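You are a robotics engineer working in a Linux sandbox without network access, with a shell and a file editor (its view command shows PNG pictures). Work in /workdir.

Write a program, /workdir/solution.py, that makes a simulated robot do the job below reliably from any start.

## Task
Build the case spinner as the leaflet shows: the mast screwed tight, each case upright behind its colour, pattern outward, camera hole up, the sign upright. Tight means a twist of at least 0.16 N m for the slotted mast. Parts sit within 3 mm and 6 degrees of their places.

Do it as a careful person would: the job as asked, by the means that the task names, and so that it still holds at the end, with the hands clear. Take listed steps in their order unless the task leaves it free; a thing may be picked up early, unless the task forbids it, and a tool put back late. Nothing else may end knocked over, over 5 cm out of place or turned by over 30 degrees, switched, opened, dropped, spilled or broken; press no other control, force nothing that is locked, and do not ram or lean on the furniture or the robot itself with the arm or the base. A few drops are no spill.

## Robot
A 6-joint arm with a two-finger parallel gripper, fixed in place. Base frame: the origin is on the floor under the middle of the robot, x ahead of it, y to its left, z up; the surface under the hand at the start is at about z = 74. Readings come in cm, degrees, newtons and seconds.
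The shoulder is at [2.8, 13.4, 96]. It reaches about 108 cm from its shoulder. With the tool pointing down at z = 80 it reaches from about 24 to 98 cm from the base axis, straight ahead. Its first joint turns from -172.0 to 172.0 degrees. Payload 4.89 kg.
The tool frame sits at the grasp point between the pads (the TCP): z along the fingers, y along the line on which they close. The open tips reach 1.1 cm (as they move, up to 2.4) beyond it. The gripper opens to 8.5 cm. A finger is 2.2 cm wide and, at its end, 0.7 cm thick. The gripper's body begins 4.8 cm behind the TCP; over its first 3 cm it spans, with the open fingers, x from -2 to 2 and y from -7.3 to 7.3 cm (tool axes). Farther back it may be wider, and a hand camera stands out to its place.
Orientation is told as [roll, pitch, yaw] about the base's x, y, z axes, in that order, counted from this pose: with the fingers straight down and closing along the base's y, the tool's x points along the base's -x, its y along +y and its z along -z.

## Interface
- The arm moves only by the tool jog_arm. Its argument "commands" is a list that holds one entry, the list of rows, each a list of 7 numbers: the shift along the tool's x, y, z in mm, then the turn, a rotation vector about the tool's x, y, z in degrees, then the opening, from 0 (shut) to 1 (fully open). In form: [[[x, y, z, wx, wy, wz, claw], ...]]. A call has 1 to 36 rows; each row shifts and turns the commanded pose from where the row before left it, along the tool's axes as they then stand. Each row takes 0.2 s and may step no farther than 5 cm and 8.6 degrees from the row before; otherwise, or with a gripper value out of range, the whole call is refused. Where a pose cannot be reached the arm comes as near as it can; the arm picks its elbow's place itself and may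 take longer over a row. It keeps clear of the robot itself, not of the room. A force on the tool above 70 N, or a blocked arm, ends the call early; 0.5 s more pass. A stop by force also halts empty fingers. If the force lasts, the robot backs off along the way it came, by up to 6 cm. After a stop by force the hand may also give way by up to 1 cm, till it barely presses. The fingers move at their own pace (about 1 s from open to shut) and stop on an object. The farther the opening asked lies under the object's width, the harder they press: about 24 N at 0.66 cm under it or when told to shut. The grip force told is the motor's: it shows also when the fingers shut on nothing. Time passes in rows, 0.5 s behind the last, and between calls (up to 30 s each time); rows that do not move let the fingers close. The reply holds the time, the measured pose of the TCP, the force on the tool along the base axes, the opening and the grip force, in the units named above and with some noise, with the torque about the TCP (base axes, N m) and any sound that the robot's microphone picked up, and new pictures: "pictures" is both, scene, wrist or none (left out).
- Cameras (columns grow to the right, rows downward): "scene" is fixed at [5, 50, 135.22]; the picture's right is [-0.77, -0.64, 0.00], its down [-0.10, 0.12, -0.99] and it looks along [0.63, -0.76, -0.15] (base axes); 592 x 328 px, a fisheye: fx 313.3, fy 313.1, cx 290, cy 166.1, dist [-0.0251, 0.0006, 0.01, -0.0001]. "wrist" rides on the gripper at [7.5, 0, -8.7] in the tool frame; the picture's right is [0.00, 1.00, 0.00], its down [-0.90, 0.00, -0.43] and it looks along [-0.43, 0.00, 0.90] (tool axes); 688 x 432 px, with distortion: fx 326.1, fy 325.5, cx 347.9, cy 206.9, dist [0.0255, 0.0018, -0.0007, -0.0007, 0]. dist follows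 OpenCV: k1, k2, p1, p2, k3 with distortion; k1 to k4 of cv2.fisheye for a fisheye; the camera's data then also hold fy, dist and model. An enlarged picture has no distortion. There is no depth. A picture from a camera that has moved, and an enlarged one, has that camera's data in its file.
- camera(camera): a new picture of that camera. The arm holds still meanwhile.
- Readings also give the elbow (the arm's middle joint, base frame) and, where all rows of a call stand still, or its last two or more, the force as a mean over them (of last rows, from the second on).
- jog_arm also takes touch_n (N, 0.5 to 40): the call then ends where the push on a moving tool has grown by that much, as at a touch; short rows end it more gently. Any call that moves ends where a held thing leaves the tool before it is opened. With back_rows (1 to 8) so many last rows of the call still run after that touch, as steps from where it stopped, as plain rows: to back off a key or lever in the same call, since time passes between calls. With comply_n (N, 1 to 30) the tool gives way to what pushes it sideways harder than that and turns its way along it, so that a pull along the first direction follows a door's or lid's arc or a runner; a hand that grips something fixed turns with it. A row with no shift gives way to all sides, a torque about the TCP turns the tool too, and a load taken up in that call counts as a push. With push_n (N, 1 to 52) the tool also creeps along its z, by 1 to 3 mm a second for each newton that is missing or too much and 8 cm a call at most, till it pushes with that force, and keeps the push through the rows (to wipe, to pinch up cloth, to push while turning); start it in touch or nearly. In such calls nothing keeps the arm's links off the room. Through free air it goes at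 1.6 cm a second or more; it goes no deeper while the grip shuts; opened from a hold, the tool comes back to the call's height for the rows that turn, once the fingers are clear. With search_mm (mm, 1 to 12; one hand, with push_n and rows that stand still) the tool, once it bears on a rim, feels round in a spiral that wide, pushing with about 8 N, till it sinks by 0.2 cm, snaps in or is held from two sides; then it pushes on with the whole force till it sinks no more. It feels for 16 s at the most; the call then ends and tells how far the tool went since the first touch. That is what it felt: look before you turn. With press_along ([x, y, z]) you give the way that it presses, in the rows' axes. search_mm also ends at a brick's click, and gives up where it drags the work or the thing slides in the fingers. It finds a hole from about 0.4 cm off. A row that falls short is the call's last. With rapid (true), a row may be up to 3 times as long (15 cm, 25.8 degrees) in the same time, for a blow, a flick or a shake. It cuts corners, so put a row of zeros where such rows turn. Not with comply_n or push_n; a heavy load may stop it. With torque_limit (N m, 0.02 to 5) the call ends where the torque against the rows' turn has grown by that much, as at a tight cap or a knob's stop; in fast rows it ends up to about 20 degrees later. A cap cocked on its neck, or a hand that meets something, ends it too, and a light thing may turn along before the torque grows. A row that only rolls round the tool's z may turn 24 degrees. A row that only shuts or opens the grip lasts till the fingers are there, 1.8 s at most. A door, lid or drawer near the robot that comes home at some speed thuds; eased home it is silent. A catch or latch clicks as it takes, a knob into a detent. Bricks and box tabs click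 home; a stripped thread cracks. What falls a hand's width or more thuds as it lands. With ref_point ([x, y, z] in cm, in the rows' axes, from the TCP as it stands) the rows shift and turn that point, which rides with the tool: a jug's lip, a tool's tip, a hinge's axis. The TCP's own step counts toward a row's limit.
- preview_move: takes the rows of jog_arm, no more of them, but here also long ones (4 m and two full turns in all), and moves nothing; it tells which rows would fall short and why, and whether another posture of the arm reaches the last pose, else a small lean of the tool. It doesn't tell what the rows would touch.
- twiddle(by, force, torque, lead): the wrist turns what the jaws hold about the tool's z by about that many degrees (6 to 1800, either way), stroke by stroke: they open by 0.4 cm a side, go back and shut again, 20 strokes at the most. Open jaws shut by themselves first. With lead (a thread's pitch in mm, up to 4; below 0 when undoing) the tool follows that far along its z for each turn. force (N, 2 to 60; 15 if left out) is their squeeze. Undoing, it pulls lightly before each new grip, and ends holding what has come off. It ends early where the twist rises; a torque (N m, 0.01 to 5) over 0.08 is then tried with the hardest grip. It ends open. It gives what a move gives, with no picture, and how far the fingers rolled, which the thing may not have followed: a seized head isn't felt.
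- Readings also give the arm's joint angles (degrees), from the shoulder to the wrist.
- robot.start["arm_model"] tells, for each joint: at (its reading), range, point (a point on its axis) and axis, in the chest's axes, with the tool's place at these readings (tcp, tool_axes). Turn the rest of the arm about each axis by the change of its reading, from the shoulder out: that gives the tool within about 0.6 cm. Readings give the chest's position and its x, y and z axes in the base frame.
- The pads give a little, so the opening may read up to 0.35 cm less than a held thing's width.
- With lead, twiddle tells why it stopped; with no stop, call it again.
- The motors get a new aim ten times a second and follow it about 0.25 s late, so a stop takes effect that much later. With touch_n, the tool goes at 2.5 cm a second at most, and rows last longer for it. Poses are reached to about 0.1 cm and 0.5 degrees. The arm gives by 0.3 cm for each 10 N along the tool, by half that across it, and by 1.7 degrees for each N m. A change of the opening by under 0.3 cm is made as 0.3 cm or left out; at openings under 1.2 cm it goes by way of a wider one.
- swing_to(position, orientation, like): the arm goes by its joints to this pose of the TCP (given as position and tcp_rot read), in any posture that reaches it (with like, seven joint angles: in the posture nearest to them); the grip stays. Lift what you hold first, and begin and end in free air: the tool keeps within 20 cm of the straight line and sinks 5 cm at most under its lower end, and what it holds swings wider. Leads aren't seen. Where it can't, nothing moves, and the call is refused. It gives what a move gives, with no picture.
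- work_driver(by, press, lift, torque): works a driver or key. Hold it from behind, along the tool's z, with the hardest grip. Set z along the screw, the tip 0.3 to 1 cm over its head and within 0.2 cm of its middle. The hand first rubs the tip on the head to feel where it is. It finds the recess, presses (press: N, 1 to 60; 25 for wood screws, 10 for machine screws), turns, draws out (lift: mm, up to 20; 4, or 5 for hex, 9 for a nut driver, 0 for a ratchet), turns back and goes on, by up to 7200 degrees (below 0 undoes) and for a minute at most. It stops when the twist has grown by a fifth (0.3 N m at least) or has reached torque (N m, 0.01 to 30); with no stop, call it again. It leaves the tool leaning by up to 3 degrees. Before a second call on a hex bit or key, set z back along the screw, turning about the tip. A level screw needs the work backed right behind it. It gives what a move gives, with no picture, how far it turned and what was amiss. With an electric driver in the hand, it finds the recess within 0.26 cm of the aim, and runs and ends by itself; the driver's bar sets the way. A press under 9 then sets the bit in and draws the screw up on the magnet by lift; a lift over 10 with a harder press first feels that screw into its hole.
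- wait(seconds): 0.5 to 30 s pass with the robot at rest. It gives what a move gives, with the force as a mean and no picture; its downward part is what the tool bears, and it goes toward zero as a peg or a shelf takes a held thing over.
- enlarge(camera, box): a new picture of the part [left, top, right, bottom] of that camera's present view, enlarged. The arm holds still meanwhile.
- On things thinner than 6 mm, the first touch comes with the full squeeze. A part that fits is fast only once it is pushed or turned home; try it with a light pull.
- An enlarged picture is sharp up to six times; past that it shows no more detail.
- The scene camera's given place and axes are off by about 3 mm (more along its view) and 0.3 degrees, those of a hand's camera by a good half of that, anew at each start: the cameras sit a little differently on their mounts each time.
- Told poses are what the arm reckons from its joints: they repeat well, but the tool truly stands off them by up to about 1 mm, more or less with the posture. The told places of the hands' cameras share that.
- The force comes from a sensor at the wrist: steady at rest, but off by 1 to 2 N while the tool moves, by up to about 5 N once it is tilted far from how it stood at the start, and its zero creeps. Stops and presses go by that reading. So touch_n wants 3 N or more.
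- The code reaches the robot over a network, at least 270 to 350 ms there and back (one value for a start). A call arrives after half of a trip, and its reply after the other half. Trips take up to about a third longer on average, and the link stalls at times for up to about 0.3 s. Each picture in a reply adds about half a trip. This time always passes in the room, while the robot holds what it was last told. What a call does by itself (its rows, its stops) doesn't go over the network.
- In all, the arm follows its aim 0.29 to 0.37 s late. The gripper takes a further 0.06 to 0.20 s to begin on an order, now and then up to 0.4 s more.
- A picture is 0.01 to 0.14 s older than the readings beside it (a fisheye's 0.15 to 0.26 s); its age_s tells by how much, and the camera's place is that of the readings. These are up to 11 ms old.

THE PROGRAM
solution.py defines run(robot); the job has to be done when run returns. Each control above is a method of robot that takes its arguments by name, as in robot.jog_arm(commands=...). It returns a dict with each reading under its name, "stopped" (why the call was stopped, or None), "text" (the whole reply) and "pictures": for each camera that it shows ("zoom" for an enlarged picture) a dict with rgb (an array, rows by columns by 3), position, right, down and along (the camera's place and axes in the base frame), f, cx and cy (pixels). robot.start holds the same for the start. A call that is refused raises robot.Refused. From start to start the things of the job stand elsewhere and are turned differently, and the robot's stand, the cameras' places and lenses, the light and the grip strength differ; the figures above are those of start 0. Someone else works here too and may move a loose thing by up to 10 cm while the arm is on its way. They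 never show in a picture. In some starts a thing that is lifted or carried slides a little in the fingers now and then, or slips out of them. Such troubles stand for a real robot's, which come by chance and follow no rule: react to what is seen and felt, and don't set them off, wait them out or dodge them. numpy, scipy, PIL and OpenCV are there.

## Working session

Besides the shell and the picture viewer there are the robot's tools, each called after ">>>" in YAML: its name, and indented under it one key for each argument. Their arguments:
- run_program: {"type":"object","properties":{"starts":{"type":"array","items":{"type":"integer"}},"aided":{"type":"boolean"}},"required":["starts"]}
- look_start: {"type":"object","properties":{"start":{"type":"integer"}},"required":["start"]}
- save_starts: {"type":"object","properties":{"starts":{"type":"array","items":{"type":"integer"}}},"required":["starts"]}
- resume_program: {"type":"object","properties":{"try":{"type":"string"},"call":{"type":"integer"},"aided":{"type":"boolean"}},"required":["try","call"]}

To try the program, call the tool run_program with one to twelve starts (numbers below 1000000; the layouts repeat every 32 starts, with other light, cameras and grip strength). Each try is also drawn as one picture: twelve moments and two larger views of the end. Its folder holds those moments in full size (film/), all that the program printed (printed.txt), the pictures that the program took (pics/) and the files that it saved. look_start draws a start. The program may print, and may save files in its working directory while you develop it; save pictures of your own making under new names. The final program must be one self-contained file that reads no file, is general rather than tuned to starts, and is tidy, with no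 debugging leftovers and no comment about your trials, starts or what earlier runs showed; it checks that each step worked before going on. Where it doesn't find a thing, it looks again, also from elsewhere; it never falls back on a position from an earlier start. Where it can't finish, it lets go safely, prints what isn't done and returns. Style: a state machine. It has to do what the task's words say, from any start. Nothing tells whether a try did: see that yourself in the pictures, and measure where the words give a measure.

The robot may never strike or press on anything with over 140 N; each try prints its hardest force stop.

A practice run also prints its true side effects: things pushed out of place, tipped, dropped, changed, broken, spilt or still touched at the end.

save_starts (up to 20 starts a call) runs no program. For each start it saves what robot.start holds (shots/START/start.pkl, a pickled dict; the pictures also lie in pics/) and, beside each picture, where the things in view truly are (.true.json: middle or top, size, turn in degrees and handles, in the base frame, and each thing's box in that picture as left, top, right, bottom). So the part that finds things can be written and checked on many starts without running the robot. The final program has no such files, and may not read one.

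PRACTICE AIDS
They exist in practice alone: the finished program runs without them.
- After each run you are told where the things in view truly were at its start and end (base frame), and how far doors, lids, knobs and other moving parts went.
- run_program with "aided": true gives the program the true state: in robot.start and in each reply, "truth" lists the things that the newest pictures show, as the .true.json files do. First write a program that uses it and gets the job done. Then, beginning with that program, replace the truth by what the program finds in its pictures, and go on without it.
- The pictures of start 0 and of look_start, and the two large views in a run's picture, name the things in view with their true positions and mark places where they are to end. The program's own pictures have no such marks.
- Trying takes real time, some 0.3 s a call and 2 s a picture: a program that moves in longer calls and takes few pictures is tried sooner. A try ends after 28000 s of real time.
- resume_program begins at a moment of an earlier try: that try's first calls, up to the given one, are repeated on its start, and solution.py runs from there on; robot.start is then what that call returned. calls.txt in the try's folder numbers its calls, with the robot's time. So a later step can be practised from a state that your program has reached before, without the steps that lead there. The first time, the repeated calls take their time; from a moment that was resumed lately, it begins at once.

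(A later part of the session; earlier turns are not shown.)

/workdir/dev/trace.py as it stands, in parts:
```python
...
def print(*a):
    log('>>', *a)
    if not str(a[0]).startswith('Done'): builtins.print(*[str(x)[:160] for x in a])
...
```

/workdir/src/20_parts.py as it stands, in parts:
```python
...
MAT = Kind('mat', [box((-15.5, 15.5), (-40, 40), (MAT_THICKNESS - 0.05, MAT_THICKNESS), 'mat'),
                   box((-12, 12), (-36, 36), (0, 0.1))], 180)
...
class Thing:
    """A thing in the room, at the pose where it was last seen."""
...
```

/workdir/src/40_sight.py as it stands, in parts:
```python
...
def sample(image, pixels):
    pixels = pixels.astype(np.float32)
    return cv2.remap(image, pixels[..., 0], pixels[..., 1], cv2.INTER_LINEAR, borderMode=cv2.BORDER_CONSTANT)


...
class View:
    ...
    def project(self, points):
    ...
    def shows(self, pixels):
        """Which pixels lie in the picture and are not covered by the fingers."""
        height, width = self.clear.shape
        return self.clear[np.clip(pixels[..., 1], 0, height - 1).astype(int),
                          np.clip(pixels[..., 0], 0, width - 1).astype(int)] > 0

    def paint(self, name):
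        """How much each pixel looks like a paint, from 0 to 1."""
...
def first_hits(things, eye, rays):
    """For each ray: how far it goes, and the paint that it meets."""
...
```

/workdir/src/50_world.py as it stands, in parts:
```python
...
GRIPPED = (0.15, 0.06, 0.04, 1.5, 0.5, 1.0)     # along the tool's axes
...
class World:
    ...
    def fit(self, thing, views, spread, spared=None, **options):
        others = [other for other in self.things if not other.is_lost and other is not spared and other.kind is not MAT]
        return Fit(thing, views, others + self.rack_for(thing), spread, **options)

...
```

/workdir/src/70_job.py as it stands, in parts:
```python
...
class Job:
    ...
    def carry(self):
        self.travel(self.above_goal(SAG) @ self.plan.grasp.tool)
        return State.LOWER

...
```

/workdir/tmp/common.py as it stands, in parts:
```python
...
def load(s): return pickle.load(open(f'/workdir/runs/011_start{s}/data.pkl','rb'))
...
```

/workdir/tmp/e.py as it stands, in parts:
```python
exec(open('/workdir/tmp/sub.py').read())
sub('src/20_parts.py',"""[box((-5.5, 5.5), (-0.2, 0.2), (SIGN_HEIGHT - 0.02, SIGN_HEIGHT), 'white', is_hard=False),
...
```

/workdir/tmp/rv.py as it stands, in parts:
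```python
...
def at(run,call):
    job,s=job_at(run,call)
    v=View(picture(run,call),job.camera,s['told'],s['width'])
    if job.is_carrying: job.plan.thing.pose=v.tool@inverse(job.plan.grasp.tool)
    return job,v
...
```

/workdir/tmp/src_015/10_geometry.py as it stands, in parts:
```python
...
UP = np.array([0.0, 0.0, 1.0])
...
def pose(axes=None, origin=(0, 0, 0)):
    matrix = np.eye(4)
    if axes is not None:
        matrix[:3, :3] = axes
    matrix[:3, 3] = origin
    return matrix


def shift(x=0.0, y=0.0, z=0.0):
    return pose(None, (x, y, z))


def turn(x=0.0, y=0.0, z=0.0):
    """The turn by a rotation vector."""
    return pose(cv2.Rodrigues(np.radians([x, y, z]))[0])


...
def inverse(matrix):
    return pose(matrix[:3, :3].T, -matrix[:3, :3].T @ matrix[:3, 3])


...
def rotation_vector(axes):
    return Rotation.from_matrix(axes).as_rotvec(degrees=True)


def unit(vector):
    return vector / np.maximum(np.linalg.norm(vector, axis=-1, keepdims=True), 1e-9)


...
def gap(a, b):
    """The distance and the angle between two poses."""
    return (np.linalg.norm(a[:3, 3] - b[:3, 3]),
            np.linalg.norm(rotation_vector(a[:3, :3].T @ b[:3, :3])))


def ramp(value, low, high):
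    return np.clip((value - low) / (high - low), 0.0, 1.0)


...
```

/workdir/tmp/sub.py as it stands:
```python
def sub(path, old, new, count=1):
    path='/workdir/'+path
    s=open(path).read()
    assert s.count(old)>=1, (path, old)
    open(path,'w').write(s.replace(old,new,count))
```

```bash
cd /workdir && cat > tmp/strip.py <<'E'
def slid_edge_on(thing, view, others):
    """The pose of a flat part in the hand if it has slid down or swung in its own plane; otherwise None.

    The camera sees it edge-on between the fingers, as a strip: where that begins and ends tells how it hangs.
    """
    eye, tool = view.eye[:3, 3], view.tool
    across = thing.pose[:3, 1]
    ahead = unit(tool[:3, 2] - across * (tool[:3, 2] @ across))
    back = np.cross(ahead, across) * np.sign(across @ tool[:3, 1])
    origin = eye - across * ((eye - thing.middle) @ across)
    angles = np.radians(np.arange(-20, 80, 0.2))
    rays = np.outer(np.cos(angles), ahead) + np.outer(np.sin(angles), back)
    depths = first_hits([thing], origin, rays)[0]
    depths = np.interp(angles, angles[np.isfinite(depths)], depths[np.isfinite(depths)])
    spine = origin + depths[:, None] * rays
    half = thing.kind.half[1]
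    pixels = view.project(spine + np.array([-2.0, -0.4, 0.0, 0.4, 2.0])[:, None, None] * half * across)
    painted = sample(view.paint(thing.kind.solids[0].paint), pixels[1:4]).max(0)
    colours = sample(view.rgb, pixels)
    contrast = np.linalg.norm(colours[[0, 4]] - colours[2], axis=-1).min(0) / (colours[2].mean(-1) + 25)
    is_seen = view.shows(pixels[2]) & (first_hits(others, origin, rays)[0] > depths)
    tally = np.cumsum(is_seen * (painted * ramp(contrast, 0.05, 0.2) - (1 - painted))) * 0.2

    pivot = carry(tool, (0, 0, 1.2))
    down = -unit(UP - across * across[2])
    moves = np.array(list(itertools.product(np.arange(0, 2.6, 0.1), np.arange(-30, 30.1, 1.0))))
    poses = np.array([shift(*pivot + drop * down) @ turn(*swing * across) @ shift(*-pivot) @ thing.pose for drop, swing in moves])
    rim = thing.kind.corners * (1, 0, 1)
    rim = rim @ poses[:, :3, :3].transpose(0, 2, 1) + poses[:, None, :3, 3] - origin
    bearings = np.arctan2(rim @ back, rim @ ahead)
    scores = np.interp(bearings.max(1), angles, tally) - np.interp(bearings.min(1), angles, tally)
    scores -= 0.2 * moves[:, 0] + 0.03 * np.abs(moves[:, 1])
    is_firm = (np.abs(moves) < (0.15, 1.5)).all(1)
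    global DBG; DBG = scores.max() - scores[is_firm].max(), moves[scores.argmax()], np.diff(tally), np.degrees(angles), np.degrees(bearings[is_firm][1].min()), np.degrees(bearings[is_firm][1].max())
    return poses[scores.argmax()] if scores.max() > scores[is_firm].max() + 0.6 else None
E
cat > tmp/s1.py <<'E'
exec(open('/workdir/tmp/rv.py').read().split("if __name__")[0])
exec(open('/workdir/tmp/strip.py').read())
L=pickle.load(open('tmp/strips.pkl','rb')); rng=np.random.default_rng(0); res=[]
for run,call,k,n,tr in L:
    if n>1 and (abs(tr[0])>.35 or abs(tr[2])>.3): continue
    job,v=at(run,call); th=job.plan.thing; others=[t for t in job.world.things if t is not th and t.kind is not MAT and not t.is_lost]
    f=job.world.fit(th,[v],GRIPPED,th,frame=v.tool,reaches=(.8,.4,.2,.1))
    r=slid_edge_on(f.thing,v,others); g=DBG
    line=f'{run[4:]}:{call} {k} true {tr} gain {g[0]:.1f} {g[1]}'
    if g[0]>.3: print('FIRM?',line, '' if r is None else (Thing(th.kind,r).middle-th.middle)@v.tool[:3,:3])
    if abs(tr[0])>.35 or abs(tr[2])>.3: continue
    # made-up slide: the nominal is where the part was before it slid
    drop=rng.uniform(.2,2); sw=rng.uniform(-5,5) if k=='sign' else rng.uniform(0,22)
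    pv=carry(v.tool,(rng.normal(0,.3),0,1.2+rng.normal(0,.3))); ax=v.tool[:3,1]
    M=shift(*pv-drop*UP)@turn(*sw*ax)@shift(*-pv); true=f.thing
    nom=Thing(th.kind,inverse(M)@th.pose)
    f2=job.world.fit(nom,[v],GRIPPED,th,frame=v.tool,reaches=(.8,.4,.2,.1))
    r=slid_edge_on(f2.thing,v,others); est=Thing(th.kind,f2.pose if r is None else r)
    est=job.world.fit(est,[v],GRIPPED,th,frame=v.tool,reaches=(.8,.4,.2,.1)).thing
    d=inverse(true.pose)@est.pose; res.append((k,r is not None,*d[:3,3],*rotation_vector(d[:3,:3])))
    if abs(d[0,3])>.45 or abs(d[2,3])>.6 or abs(d[1,3])>.15 or gap(true.pose,est.pose)[1]>4: print('  bad',line[:30],f'drop {drop:.1f} sw {sw:.0f} ->',DBG[1],f'{DBG[0]:.1f}',d[:3,3],rotation_vector(d[:3,:3]).round(1))
for sel in (lambda k:k!='sign',lambda k:k=='sign'):
    A=np.array([r[1:] for r in res if sel(r[0])],float); print(len(A),A[:,0].mean(),np.median(np.abs(A[:,1:]),0),np.percentile(np.abs(A[:,1:]),85,axis=0))
E
OMP_NUM_THREADS=1 python tmp/s1.py | cut -c1-150 | awk '/bad/{n++; if(n>25) next} {print}'
```

```text
  bad start64:218 green true [-0.04  drop 1.3 sw 6 -> [0. 7.] 2.5 [-0.15 -0.03  1.32] [ 0.2  1.  -0.8]
  bad start64:242 pink true [ 0.01 - drop 1.7 sw 20 -> [  0.1 -23. ] 9.7 [ 0.57 -0.08  1.64] [-0.2 -2.7  1. ]
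  bad start64:265 orange true [ 0.05 drop 1.2 sw 21 -> [  0. -17.] 6.6 [-0.68  0.02  1.36] [-0.4  3.5 -0.4]
  bad start64:316 sign true [-0.14   drop 0.3 sw -4 -> [0. 3.] 0.3 [0.72 0.01 0.27] [-0.1 -4.  -0.2]
  bad start65:255 green true [ 0.15  drop 1.3 sw 8 -> [0. 9.] 3.3 [-0.44 -0.04  1.25] [ 0.2  1.1 -1. ]
  bad start65:279 pink true [ 0.02 - drop 1.4 sw 14 -> [  0. -17.] 7.1 [ 0.44 -0.03  1.26] [ 0.2 -2.5  0.8]
  bad start65:304 orange true [ 0.11 drop 1.1 sw 20 -> [  0.1 -15. ] 5.7 [-0.85  0.    1.39] [0.4 4.6 0.7]
  bad start65:349 orange true [ 0.08 drop 1.2 sw 7 -> [ 0. -6.] 1.4 [-0.02 -0.08  1.34] [-0.1  0.8  0.9]
  bad start65:373 blue true [ 0.02 - drop 0.9 sw 20 -> [  0.2 -20. ] 8.8 [ 0.26 -0.    0.89] [ 0.2 -0.4  0.3]
  bad start68:234 green true [ 0.2   drop 1.8 sw 1 -> [0.1 4. ] 1.3 [-0.32 -0.18  1.55] [-0.7  2.4 -0.5]
  bad start68:236 green true [ 0.15  drop 1.0 sw 18 -> [ 0. 18.] 7.6 [-0.09  0.    0.89] [-0.3  0.4  0.5]
  bad start68:260 pink true [ 0.29 - drop 0.9 sw 4 -> [ 0. -8.] 3.0 [ 0.58 -0.25  0.83] [-1.3 -3.3  0.6]
  bad start68:262 pink true [ 0.05 - drop 0.7 sw 15 -> [  0. -16.] 6.9 [ 0.33 -0.09  0.82] [-0.6 -1.2 -0.2]
  bad start68:285 orange true [-0.05 drop 0.9 sw 2 -> [0. 0.] 0.0 [-0.52 -0.02  1.  ] [0.4 2.3 1.1]
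  bad start68:321 blue true [-0.05 - drop 1.0 sw 21 -> [  0.4 -23. ] 10.2 [0.25 0.   0.68] [-0.2 -2.  -0.2]
FIRM? start68:344 orange true [-0.03  0.06 -0.05] gain 0.7 [0. 4.] [-0.45 -0.14 -0.23]
  bad start68:344 orange true [-0.03 drop 1.9 sw 10 -> [ 0. -7.] 1.9 [-0.36 -0.11  2.11] [-0.1  2.9  1.4]
FIRM? start68:349 orange true [-0.08  0.08 -0.06] gain 0.9 [0. 4.] [-0.46 -0.15 -0.23]
  bad start68:349 orange true [-0.08 drop 1.2 sw 17 -> [  0. -14.] 5.5 [-0.71 -0.06  1.3 ] [0.2 3.1 1.3]
  bad start71:219 green true [-0.07  drop 1.5 sw 21 -> [ 0.2 21. ] 8.9 [-0.38 -0.02  1.37] [-0.6  0.6  0.1]
  bad start71:243 pink true [-0.18 - drop 1.9 sw 21 -> [  0. -24.] 10.1 [ 0.59 -0.03  1.75] [ 0.3 -2.5  0.7]
  bad start71:245 pink true [-0.14 - drop 2.0 sw 21 -> [  0.1 -24. ] 10.0 [0.63 0.01 1.79] [ 0.5 -2.8  0.7]
  bad start71:269 blue true [ 0.2  - drop 1.8 sw 18 -> [  0.4 -21. ] 9.1 [ 0.52 -0.05  1.13] [ 0.2 -2.9  1. ]
  bad start71:271 blue true [-0.01   drop 1.6 sw 20 -> [  0. -23.] 9.7 [ 0.55 -0.07  1.47] [-0.7 -2.8 -0.2]
FIRM? start71:294 orange true [ 0.07 -0.16  0.02] gain 0.4 [0. 3.] 
  bad start71:294 orange true [ 0.07 drop 1.0 sw 20 -> [  0. -18.] 7.0 [-0.52 -0.03  1.09] [0.3 2.5 1.1]
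  bad start71:317 sign true [-0.1    drop 1.3 sw -5 -> [0. 0.] 0.0 [ 0.91 -0.06  1.33] [-0.7 -4.6  0.1]
  bad start74:256 green true [-0.06  drop 1.7 sw 1 -> [0. 4.] 1.1 [-0.45 -0.01  1.6 ] [ 0.3  2.5 -0.7]
FIRM? start74:279 pink true [0.01 0.05 0.11] gain 1.1 [0. 5.] [0.59 0.11 0.26]
FIRM? start74:421 pink true [ 0.09 -0.16 -0.09] gain 0.4 [ 0. -4.] 
FIRM? start76:291 orange true [ 0.09 -0.33  0.02] gain 0.4 [0. 3.] 
FIRM? start76:293 orange true [ 0.12 -0.26  0.01] gain 0.6 [0. 4.] [-0.38 -0.11 -0.23]
FIRM? start83:222 pink true [ 0.06  0.12 -0.02] gain 1.4 [0.1 4. ] [0.58 0.23 0.32]
FIRM? start109:436 orange true [-0.05 -0.12 -0.2 ] gain 0.3 [0. 3.] 
FIRM? start112:265 pink true [ 0.03 -0.26  0.08] gain 4.6 [  0. -14.] [ 1.43 -0.17  0.61]
FIRM? start112:267 pink true [-0.02 -0.29  0.06] gain 0.9 [ 0.2 -3. ] [ 0.3  -0.23  0.36]
FIRM? start130:351 orange true [-0.04 -0.29  0.02] gain 1.6 [  0. -12.] [ 1.37 -0.16  0.54]
FIRM? start131:277 pink true [0.09 0.27 0.08] gain 3.2 [ 0. 12.] [1.43 0.16 0.53]
FIRM? start131:363 orange true [-0.06  0.28  0.05] gain 3.3 [ 0. 12.] [1.27 0.17 0.56]
FIRM? start131:389 sign true [ 0.02  0.08 -0.03] gain 2.1 [  0.5 -14. ] [0.25 0.01 0.46]
FIRM? start131:391 sign true [ 0.09  0.1  -0.02] gain 0.6 [1.5 0. ] 
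FIRM? start137:358 blue true [ 2.67 -0.16  0.3 ] gain 14.5 [  1.8 -11. ] [ 2.29 -0.25  1.36]
FIRM? start154:512 pink true [-0.11 -0.33  0.05] gain 3.2 [  0. -12.] [ 1.31 -0.11  0.55]
FIRM? start154:514 pink true [-0.06 -0.23 -0.02] gain 0.7 [ 0. -3.] [ 0.33 -0.13  0.17]
FIRM? start154:539 blue true [ 0.26 -0.12  0.05] gain 3.1 [  0. -12.] [ 1.5 -0.1  0.6]
FIRM? start155:494 pink true [-0.07  0.26  0.02] gain 2.2 [ 0. 12.] [1.32 0.13 0.54]
FIRM? start155:496 pink true [-0.04  0.22  0.03] gain 3.5 [ 2.5 -2. ] [-0.15  0.26  2.39]
FIRM? start156:338 pink true [-0.    0.14 -0.01] gain 3.9 [ 0. 13.] [1.49 0.16 0.58]
FIRM? start156:430 sign true [-0.11  0.   -0.05] gain 0.3 [  0. -11.] 
FIRM? start156:432 sign true [-0.19  0.06  0.02] gain 0.7 [1.3 0. ] [ 0.   -0.02  1.3 ]
FIRM? start157:355 pink true [ 0.12  0.27 -0.04] gain 2.3 [ 0. 13.] [1.48 0.15 0.58]
FIRM? start157:357 pink true [ 0.14  0.26 -0.11] gain 0.3 [0. 2.] 
112 0.9642857142857143 [0.41 0.05 0.89 0.24 2.07 0.66] [1.59 0.13 1.55 0.59 7.31 1.08]
18 0.5555555555555556 [0.15 0.02 0.51 0.19 2.57 0.13] [0.69 0.04 1.14 0.31 6.85 0.29]
```

```bash
cd /workdir && python - <<'E'
exec(open('/workdir/tmp/sub.py').read())
sub('tmp/strip.py','''is_seen = view.shows(pixels[2]) & (''','''is_seen = (np.abs(pixels[2, :, 1] / len(view.rgb) - 0.48) < 0.475) & (''')
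sub('tmp/s1.py','''    if g[0]>.3:''','''    if g[0]>.3 and (n==2 or run<'015' or k=='sign' or tr[0]>1):''')
sub('tmp/s1.py','''    if abs(tr[0])>.35 or abs(tr[2])>.3: continue
''','''    if abs(tr[0])>.35 or abs(tr[2])>.3 or (n==1 and run>'015' and k!='sign'): continue
''')
E
OMP_NUM_THREADS=1 python tmp/s1.py | cut -c1-150 | awk '/bad/{n++; if(n>22) next} {print}'
```

```text
  bad start64:218 green true [-0.04  drop 1.3 sw 6 -> [0. 7.] 2.5 [-0.15 -0.03  1.32] [ 0.2  1.  -0.8]
  bad start64:242 pink true [ 0.01 - drop 1.7 sw 20 -> [  0.1 -23. ] 9.7 [ 0.57 -0.08  1.64] [-0.2 -2.7  1. ]
  bad start64:265 orange true [ 0.05 drop 1.2 sw 21 -> [  0. -17.] 6.6 [-0.68  0.02  1.36] [-0.4  3.5 -0.4]
  bad start64:316 sign true [-0.14   drop 0.3 sw -4 -> [0. 3.] 0.3 [0.72 0.01 0.27] [-0.1 -4.  -0.2]
  bad start65:255 green true [ 0.15  drop 1.3 sw 8 -> [0. 9.] 3.3 [-0.44 -0.04  1.25] [ 0.2  1.1 -1. ]
  bad start65:279 pink true [ 0.02 - drop 1.4 sw 14 -> [  0. -17.] 7.1 [ 0.44 -0.03  1.26] [ 0.2 -2.5  0.8]
  bad start65:304 orange true [ 0.11 drop 1.1 sw 20 -> [  0.1 -15. ] 5.7 [-0.85  0.    1.39] [0.4 4.6 0.7]
  bad start65:349 orange true [ 0.08 drop 1.2 sw 7 -> [ 0. -6.] 1.4 [-0.02 -0.08  1.34] [-0.1  0.8  0.9]
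  bad start65:373 blue true [ 0.02 - drop 0.9 sw 20 -> [  0.2 -20. ] 8.8 [ 0.26 -0.    0.89] [ 0.2 -0.4  0.3]
  bad start68:234 green true [ 0.2   drop 1.8 sw 1 -> [0.1 4. ] 1.3 [-0.32 -0.18  1.55] [-0.7  2.4 -0.5]
  bad start68:236 green true [ 0.15  drop 1.0 sw 18 -> [ 0. 18.] 7.6 [-0.09  0.    0.89] [-0.3  0.4  0.5]
  bad start68:260 pink true [ 0.29 - drop 0.9 sw 4 -> [ 0. -8.] 3.0 [ 0.58 -0.25  0.83] [-1.3 -3.3  0.6]
  bad start68:262 pink true [ 0.05 - drop 0.7 sw 15 -> [  0. -16.] 6.9 [ 0.33 -0.09  0.82] [-0.6 -1.2 -0.2]
  bad start68:285 orange true [-0.05 drop 0.9 sw 2 -> [0. 0.] 0.0 [-0.52 -0.02  1.  ] [0.4 2.3 1.1]
  bad start68:321 blue true [-0.05 - drop 1.0 sw 21 -> [  0.4 -23. ] 10.2 [0.25 0.   0.68] [-0.2 -2.  -0.2]
FIRM? start68:344 orange true [-0.03  0.06 -0.05] gain 0.7 [0. 4.] [-0.45 -0.14 -0.23]
  bad start68:344 orange true [-0.03 drop 1.9 sw 10 -> [ 0. -7.] 1.9 [-0.36 -0.11  2.11] [-0.1  2.9  1.4]
FIRM? start68:349 orange true [-0.08  0.08 -0.06] gain 0.9 [0. 4.] [-0.46 -0.15 -0.23]
  bad start68:349 orange true [-0.08 drop 1.2 sw 17 -> [  0. -14.] 5.5 [-0.71 -0.06  1.3 ] [0.2 3.1 1.3]
  bad start71:219 green true [-0.07  drop 1.5 sw 21 -> [ 0.2 21. ] 8.9 [-0.38 -0.02  1.37] [-0.6  0.6  0.1]
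  bad start71:243 pink true [-0.18 - drop 1.9 sw 21 -> [  0. -24.] 10.1 [ 0.59 -0.03  1.75] [ 0.3 -2.5  0.7]
  bad start71:245 pink true [-0.14 - drop 2.0 sw 21 -> [  0.1 -24. ] 10.0 [0.63 0.01 1.79] [ 0.5 -2.8  0.7]
  bad start71:269 blue true [ 0.2  - drop 1.8 sw 18 -> [  0.4 -21. ] 9.1 [ 0.52 -0.05  1.13] [ 0.2 -2.9  1. ]
  bad start71:271 blue true [-0.01   drop 1.6 sw 20 -> [  0. -23.] 9.7 [ 0.55 -0.07  1.47] [-0.7 -2.8 -0.2]
FIRM? start71:294 orange true [ 0.07 -0.16  0.02] gain 0.4 [0. 3.] 
FIRM? start74:279 pink true [0.01 0.05 0.11] gain 0.9 [0. 5.] [0.59 0.11 0.26]
FIRM? start74:421 pink true [ 0.09 -0.16 -0.09] gain 0.4 [ 0. -4.] 
FIRM? start76:291 orange true [ 0.09 -0.33  0.02] gain 0.4 [0. 3.] 
FIRM? start76:293 orange true [ 0.12 -0.26  0.01] gain 0.6 [0. 4.] [-0.38 -0.11 -0.23]
FIRM? start83:222 pink true [ 0.06  0.12 -0.02] gain 1.4 [0.1 4. ] [0.58 0.23 0.32]
FIRM? start109:436 orange true [-0.05 -0.12 -0.2 ] gain 0.3 [0. 3.] 
FIRM? start112:267 pink true [-0.02 -0.29  0.06] gain 0.9 [ 0.2 -3. ] [ 0.3  -0.23  0.36]
FIRM? start131:389 sign true [ 0.02  0.08 -0.03] gain 2.2 [  0.5 -14. ] [0.25 0.01 0.46]
FIRM? start131:391 sign true [ 0.09  0.1  -0.02] gain 0.6 [1.5 0. ] [0.04 0.02 1.51]
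FIRM? start137:358 blue true [ 2.67 -0.16  0.3 ] gain 14.5 [  1.8 -11. ] [ 2.29 -0.25  1.36]
FIRM? start154:514 pink true [-0.06 -0.23 -0.02] gain 0.7 [ 0. -3.] [ 0.33 -0.13  0.17]
FIRM? start155:496 pink true [-0.04  0.22  0.03] gain 3.5 [ 2.5 -2. ] [-0.15  0.26  2.39]
FIRM? start156:430 sign true [-0.11  0.   -0.05] gain 0.3 [  0. -11.] 
FIRM? start156:432 sign true [-0.19  0.06  0.02] gain 0.7 [1.3 0. ] [ 0.   -0.02  1.3 ]
FIRM? start157:357 pink true [ 0.14  0.26 -0.11] gain 0.3 [0. 2.] 
77 0.948051948051948 [0.36 0.04 1.13 0.2  1.71 0.63] [0.73 0.11 1.67 0.55 4.03 1.24]
18 0.6111111111111112 [0.26 0.02 0.39 0.1  2.71 0.11] [0.6  0.03 0.78 0.33 7.5  0.21]
```

```bash
cd /workdir && wc -l src/*.py dev/*.py && cat src/10_geometry.py src/20_parts.py
```

```text
   143 src/10_geometry.py
   156 src/20_parts.py
   190 src/30_hand.py
   413 src/40_sight.py
   183 src/50_world.py
   301 src/60_plan.py
   502 src/70_job.py
    83 dev/base.py
    44 dev/collect.py
    20 dev/e1.py
    21 dev/snap.py
   106 dev/trace.py
    18 dev/truth.py
  2180 total
"""Builds the phone case spinner that the leaflet shows.

The hand camera finds every part by fitting a model of its outline. A planner
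picks a grasp that is in reach and clear of the other things both where the
part is taken and where it goes. A state machine takes the leaflet's steps in
their order and checks each one by eye before it goes on.

Lengths are in cm, angles in degrees, poses are 4 x 4 matrices in the base frame.
"""
import collections
import copy
import enum
import functools
import heapq
import itertools
import math

import cv2
import numpy as np
from scipy.linalg import block_diag
from scipy.spatial import ConvexHull
from scipy.spatial.transform import Rotation

UP = np.array([0.0, 0.0, 1.0])


class Trouble(Exception):
    """A step did not go as planned."""


# --------------------------------------------------------------------------
# Geometry
# --------------------------------------------------------------------------

def pose(axes=None, origin=(0, 0, 0)):
    matrix = np.eye(4)
    if axes is not None:
        matrix[:3, :3] = axes
    matrix[:3, 3] = origin
    return matrix


def shift(x=0.0, y=0.0, z=0.0):
    return pose(None, (x, y, z))


def turn(x=0.0, y=0.0, z=0.0):
    """The turn by a rotation vector."""
    return pose(cv2.Rodrigues(np.radians([x, y, z]))[0])


def screw(six):
    """The pose of a shift followed by a rotation vector."""
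    return shift(*six[:3]) @ turn(*six[3:])


def inverse(matrix):
    return pose(matrix[:3, :3].T, -matrix[:3, :3].T @ matrix[:3, 3])


def carry(matrix, points):
    return np.asarray(points, float) @ matrix[:3, :3].T + matrix[:3, 3]


def rotation_vector(axes):
    return Rotation.from_matrix(axes).as_rotvec(degrees=True)


def unit(vector):
    return vector / np.maximum(np.linalg.norm(vector, axis=-1, keepdims=True), 1e-9)


def angle_between(a, b):
    return math.degrees(math.acos(np.clip(unit(a) @ unit(b), -1, 1)))


def heading(vector):
    return math.degrees(math.atan2(vector[1], vector[0]))


def wrap(angle):
    return (angle + 180.0) % 360.0 - 180.0


def gap(a, b):
    """The distance and the angle between two poses."""
    return (np.linalg.norm(a[:3, 3] - b[:3, 3]),
            np.linalg.norm(rotation_vector(a[:3, :3].T @ b[:3, :3])))


def ramp(value, low, high):
    return np.clip((value - low) / (high - low), 0.0, 1.0)


class Solid:
    """A convex piece of a thing; for clearances it counts as a box or an upright cylinder."""

    def __init__(self, points, paint=None, is_round=False, is_hard=True):
        points = np.asarray(points, float)
        hull = ConvexHull(points)
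        self.points = points[hull.vertices]
        self.planes = np.unique(hull.equations.round(5), axis=0)
        self.centre = (points.max(0) + points.min(0)) / 2
        self.half = (points.max(0) - points.min(0)) / 2
        self.radius = np.linalg.norm(self.half)
        self.paint, self.is_round, self.is_hard = paint, is_round, is_hard

    def distance(self, points):
        beyond = np.abs(points - self.centre)
        if self.is_round:
            beyond = np.stack([np.hypot(beyond[..., 0], beyond[..., 1]), beyond[..., 2]], -1) - self.half[1:]
        else:
            beyond = beyond - self.half
        return np.linalg.norm(np.maximum(beyond, 0), axis=-1) + np.minimum(beyond.max(-1), 0)

    def entry(self, eye, rays):
        """How far along each ray it enters the solid; infinite where it misses."""
        slope = rays @ self.planes[:, :3].T
        slope[np.abs(slope) < 1e-9] = 1e-9
        along = -(self.planes[:, :3] @ eye + self.planes[:, 3]) / slope
        first = np.where(slope < 0, along, -np.inf).max(1)
        last = np.where(slope > 0, along, np.inf).min(1)
        return np.where((first < last) & (last > 0), first, np.inf)

    def lattice(self, pitch):
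        """Points that fill the solid."""
        lines = [np.linspace(-half, half, max(2, math.ceil(2 * half / pitch) + 1)) for half in self.half]
        points = np.array(list(itertools.product(*lines)))
        if self.is_round:
            flat = np.hypot(points[:, 0], points[:, 1])
            points[:, :2] *= np.minimum(1, self.half[0] / np.maximum(flat, 1e-6))[:, None]
        return points + self.centre


def box(x, y, z, paint=None, **options):
    return Solid(list(itertools.product(x, y, z)), paint, **options)


def lathe(profile, paint=None, sides=36, **options):
    """A round solid from (radius, height) pairs."""
    angles = np.linspace(0, 2 * math.pi, sides, endpoint=False)
    points = [(r * math.cos(a), r * math.sin(a), z) for r, z in profile for a in angles]
    return Solid(points, paint, is_round=True, **options)


# --------------------------------------------------------------------------
# The parts. Each has its origin under its middle and z up as it is built in.
# --------------------------------------------------------------------------

TABLE_TOP = 74.0
MAT_THICKNESS = 0.8
COLOURS = ('blue', 'pink', 'orange', 'green')   # round the disc, counter-clockwise from its x axis
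FOOT_TOP, SHOULDER, STUD_TOP = 1.2, 5.7, 7.1
RING_HEIGHT, DISC_PLATE, DISC_HEIGHT = 0.9, 0.4, 2.6
PEG_CIRCLE, PEG_HEIGHT = 5.8, 0.95
HOLDER_FLOOR, HOLDER_FRONT, HOLDER_HEIGHT = 0.9, 3.3, 6.0
CASE_HALF, CASE_HEIGHT = 4.25, 14.9
MAST_HEIGHT, MAST_HEAD, SLOT_DEPTH = 15.8, 2.8, 1.7
THREAD_PITCH, THREAD_LENGTH = 1.25, 0.5
SIGN_HEIGHT = 6.0
CAMERA_HOLE = np.mgrid[0.9:1.6:4j, -0.5:-0.5:1j, 12.5:12.9:3j].reshape(3, -1).T   # the half that lies off a case's middle


class Kind:
    """The shape of a sort of part, the turn about z that leaves it as it was, and the ways it can rest."""

    def __init__(self, name, solids, period=360, rests=None, rack=None, lying_looks=None):
        self.name, self.solids, self.period, self.rack = name, solids, period, rack
        self.lying_looks = lying_looks or solids
        self.corners = np.vstack([solid.points for solid in solids])
        self.centre = (self.corners.max(0) + self.corners.min(0)) / 2
        self.half = self.corners.max(0) - self.centre
        self.radius = np.linalg.norm(self.corners - self.centre, axis=1).max()
        self.body = np.unique(np.vstack([s.lattice(max(0.6, s.radius / 8)) for s in solids if s.is_hard]), axis=0)
        self.rests = {name: self.grounded(attitude) for name, attitude in (rests or {'upright': np.eye(4)}).items()}

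    def looks(self, where):
        """The solids that the camera sees at a pose."""
        return self.solids if abs(where[2, 2]) > 0.7 else self.lying_looks

    def grounded(self, attitude):
        """The pose with this attitude that has the middle over the origin and the lowest point at z = 0."""
        middle = carry(attitude, self.centre)
        return shift(-middle[0], -middle[1], -carry(attitude, self.corners)[:, 2].min()) @ attitude


def disc_solids():
    solids = [lathe([(9.49, 0), (9.49, DISC_PLATE - 0.03)], sides=24),
              lathe([(9.51, DISC_PLATE - 0.03), (9.51, DISC_PLATE - 0.01)], 'white', sides=72, is_hard=False),
              lathe([(1.7, DISC_PLATE), (1.7, DISC_HEIGHT)], sides=16)]
    arc = np.linspace(-1, 1, 17) * math.acos(7.1 / 9.12)
    field = [(9.12 * math.cos(a), 9.12 * math.sin(a), z) for a in arc for z in (DISC_PLATE - 0.01, DISC_PLATE)]
    peg = box((-0.3, 0.3), (-0.3, 0.3), (DISC_PLATE, DISC_PLATE + PEG_HEIGHT)).points
    for side, colour in enumerate(COLOURS):
        solids.append(Solid(carry(turn(z=90 * side), field), colour, is_hard=False))
        solids += [Solid(carry(turn(z=90 * side) @ shift(PEG_CIRCLE, y), peg)) for y in (-3, 3)]
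    return solids


def holder_solids():
    """The tall wall is on the +y side."""
    wall = [(x, y, z) for x in (-4.65, 4.65)
            for y, z in ((0.945, 0), (0.945, HOLDER_HEIGHT), (0.8, HOLDER_HEIGHT), (0.645, HOLDER_HEIGHT - 0.3), (0.645, 0))]
    return [box((-4.65, 4.65), (-0.945, 0.945), (0, HOLDER_FRONT), 'purple'), Solid(wall, 'purple')]


def case_solids(colour):
    """The pattern faces -y and the hollow side +y; the side walls are cut away below the top corners."""
    arc = np.radians([0, 22.5, 45, 67.5, 90])

    def slab(layers, top_end, bottom_end):
        points = []
        for side, (y, inset) in itertools.product((-1, 1), layers):
            x = side * (CASE_HALF - 1.1 + (1.1 - inset) * np.cos(arc))
            rise = (1.1 - inset) * np.sin(arc)
            top = zip(x, CASE_HEIGHT - 1.1 + rise) if top_end is None else [(x[0], top_end[side > 0])]
            bottom = zip(x, 1.1 - rise) if bottom_end is None else [(x[0], bottom_end[side > 0])]
            points += [(a, y, z) for a, z in (*top, *bottom)]
        return Solid(points, colour)

    back = [(-0.58, 0.45), (-0.5, 0.2), (-0.35, 0.06), (-0.15, 0.0)]
    full = back + [(0.4, 0.0), (0.58, 0.08)]
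    return [slab(back, None, None), slab(full, None, (12.4, 11.9)), slab(full, (10.4, 8.9), None)]


def mast_solids():
    """The slot runs along x."""
    neck = MAST_HEIGHT - MAST_HEAD
    return [lathe([(1.6, neck), (1.6, MAST_HEIGHT)], 'black'), lathe([(0.8, 2.4), (0.8, neck)], 'metal', sides=24),
            lathe([(1.1, 0), (1.1, 1.8), (0.8, 2.4)], 'metal', sides=24)]


def mast_gleam():
    """Of a lying mast's polished shaft only the strip that does not mirror the mat stands out."""
    return [mast_solids()[0], lathe([(0.62, 1.8), (0.62, MAST_HEIGHT - MAST_HEAD)], 'gleam', sides=16),
            lathe([(0.85, 0), (0.85, 1.8)], 'gleam', sides=16)]


MAT = Kind('mat', [box((-15.5, 15.5), (-40, 40), (MAT_THICKNESS - 0.05, MAT_THICKNESS), 'mat'),
                   box((-12, 12), (-36, 36), (0, 0.1))], 180)
FOOT = Kind('foot', [lathe([(7.6, 0), (7.6, FOOT_TOP - 0.25), (7.52, FOOT_TOP - 0.08), (7.35, FOOT_TOP)], 'black', sides=72),
                     lathe([(0.8, FOOT_TOP), (0.8, SHOULDER - 0.15), (0.65, SHOULDER)], sides=16),
                     lathe([(0.4, SHOULDER), (0.4, STUD_TOP)], sides=12)], 0)
RING = Kind('ring', [lathe([(2.4, 0), (2.4, RING_HEIGHT)], 'yellow')], 0)
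COLLAR = Kind('collar', [lathe([(1.5, 0), (1.5, RING_HEIGHT)], 'black')], 0)
DISC = Kind('disc', disc_solids())
MAST = Kind('mast', mast_solids(), 0, {'upright': np.eye(4), 'lying': turn(y=87.8)}, lying_looks=mast_gleam())
HOLDER = Kind('holder', holder_solids(), 360, {'upright': np.eye(4), 'on its back': turn(x=-90), 'on its front': turn(x=90),
                                               'on its left end': turn(y=-90), 'on its right end': turn(y=90)})
MAST_PEG = Kind('peg', [lathe([(0.33, 0), (0.33, 1.0)], 'wood', sides=16)], 0)
CASE_RACK = Kind('rack', [box((-4.1, 4.1), y, (0, 2.4)) for y in ((-1.5, -0.7), (0.7, 1.5))])
SIGN_RACK = Kind('rack', [box((-4.1, 4.1), y, (0, 1.4)) for y in ((-1.0, -0.3), (0.3, 1.0))])
CASES = {colour: Kind(colour + ' case', case_solids(colour), 360,
                      {'upright': np.eye(4), 'pattern up': turn(x=-90), 'pattern down': turn(x=90)}, CASE_RACK)
         for colour in COLOURS}
SIGN = Kind('sign', [box((-5.49, 5.49), (-0.19, 0.19), (0, SIGN_HEIGHT - 0.02), 'paper'),
                     box((-5.5, 5.5), (-0.2, 0.2), (SIGN_HEIGHT - 0.02, SIGN_HEIGHT), 'white', is_hard=False)], 180,
            {'upright': np.eye(4), 'lying': turn(x=90)}, SIGN_RACK)
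NEEDED = {FOOT: 1, DISC: 1, **{case: 1 for case in CASES.values()}, HOLDER: 4, MAST: 1, SIGN: 1, RING: 1, COLLAR: 1}


class Thing:
    """A thing in the room, at the pose where it was last seen."""

    def __init__(self, kind, where):
        self.kind, self.pose = kind, where
        self.base = None        # what it is built in on
        self.is_lost = False    # it is no longer where it was last seen

    @property
    def middle(self):
        return carry(self.pose, self.kind.centre)

    def distance(self, points):
        local = carry(inverse(self.pose), points)
        return np.min([solid.distance(local) for solid in self.kind.solids if solid.is_hard], axis=0)

    @property
    def rest(self):
        """The name of the way of resting that is nearest to its attitude."""
        if self.kind is MAST:
            return 'upright' if self.pose[2, 2] > 0.7 else 'lying'
        return max(self.kind.rests, key=lambda name: self.kind.rests[name][2, :3] @ self.pose[2, :3])

    def flips(self):
        """The thing as it is, and turned over about each of its axes, unless that stands it on its head."""
        middle = shift(*self.kind.centre)
        poses = [self.pose @ middle @ flip @ inverse(middle) for flip in (turn(), turn(z=180), turn(x=180), turn(y=180))]
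        return [Thing(self.kind, where) for i, where in enumerate(poses) if i == 0 or where[2, 2] > -0.5]

    def levelled(self, pivot):
        """The same thing, tilted about a point to lie exactly as its way of resting has it."""
        if self.kind is MAST and self.rest == 'lying':
            axis = self.pose[:3, 2]
            now, meant = axis, carry(turn(z=heading(axis)), MAST.rests['lying'][:3, 2])
        else:
            now, meant = self.pose[:3, :3] @ self.kind.rests[self.rest][2, :3], UP
        tilt = turn(*unit(np.cross(now, meant)) * angle_between(now, meant))
        return Thing(self.kind, shift(*pivot) @ tilt @ shift(*-pivot) @ self.pose)
```

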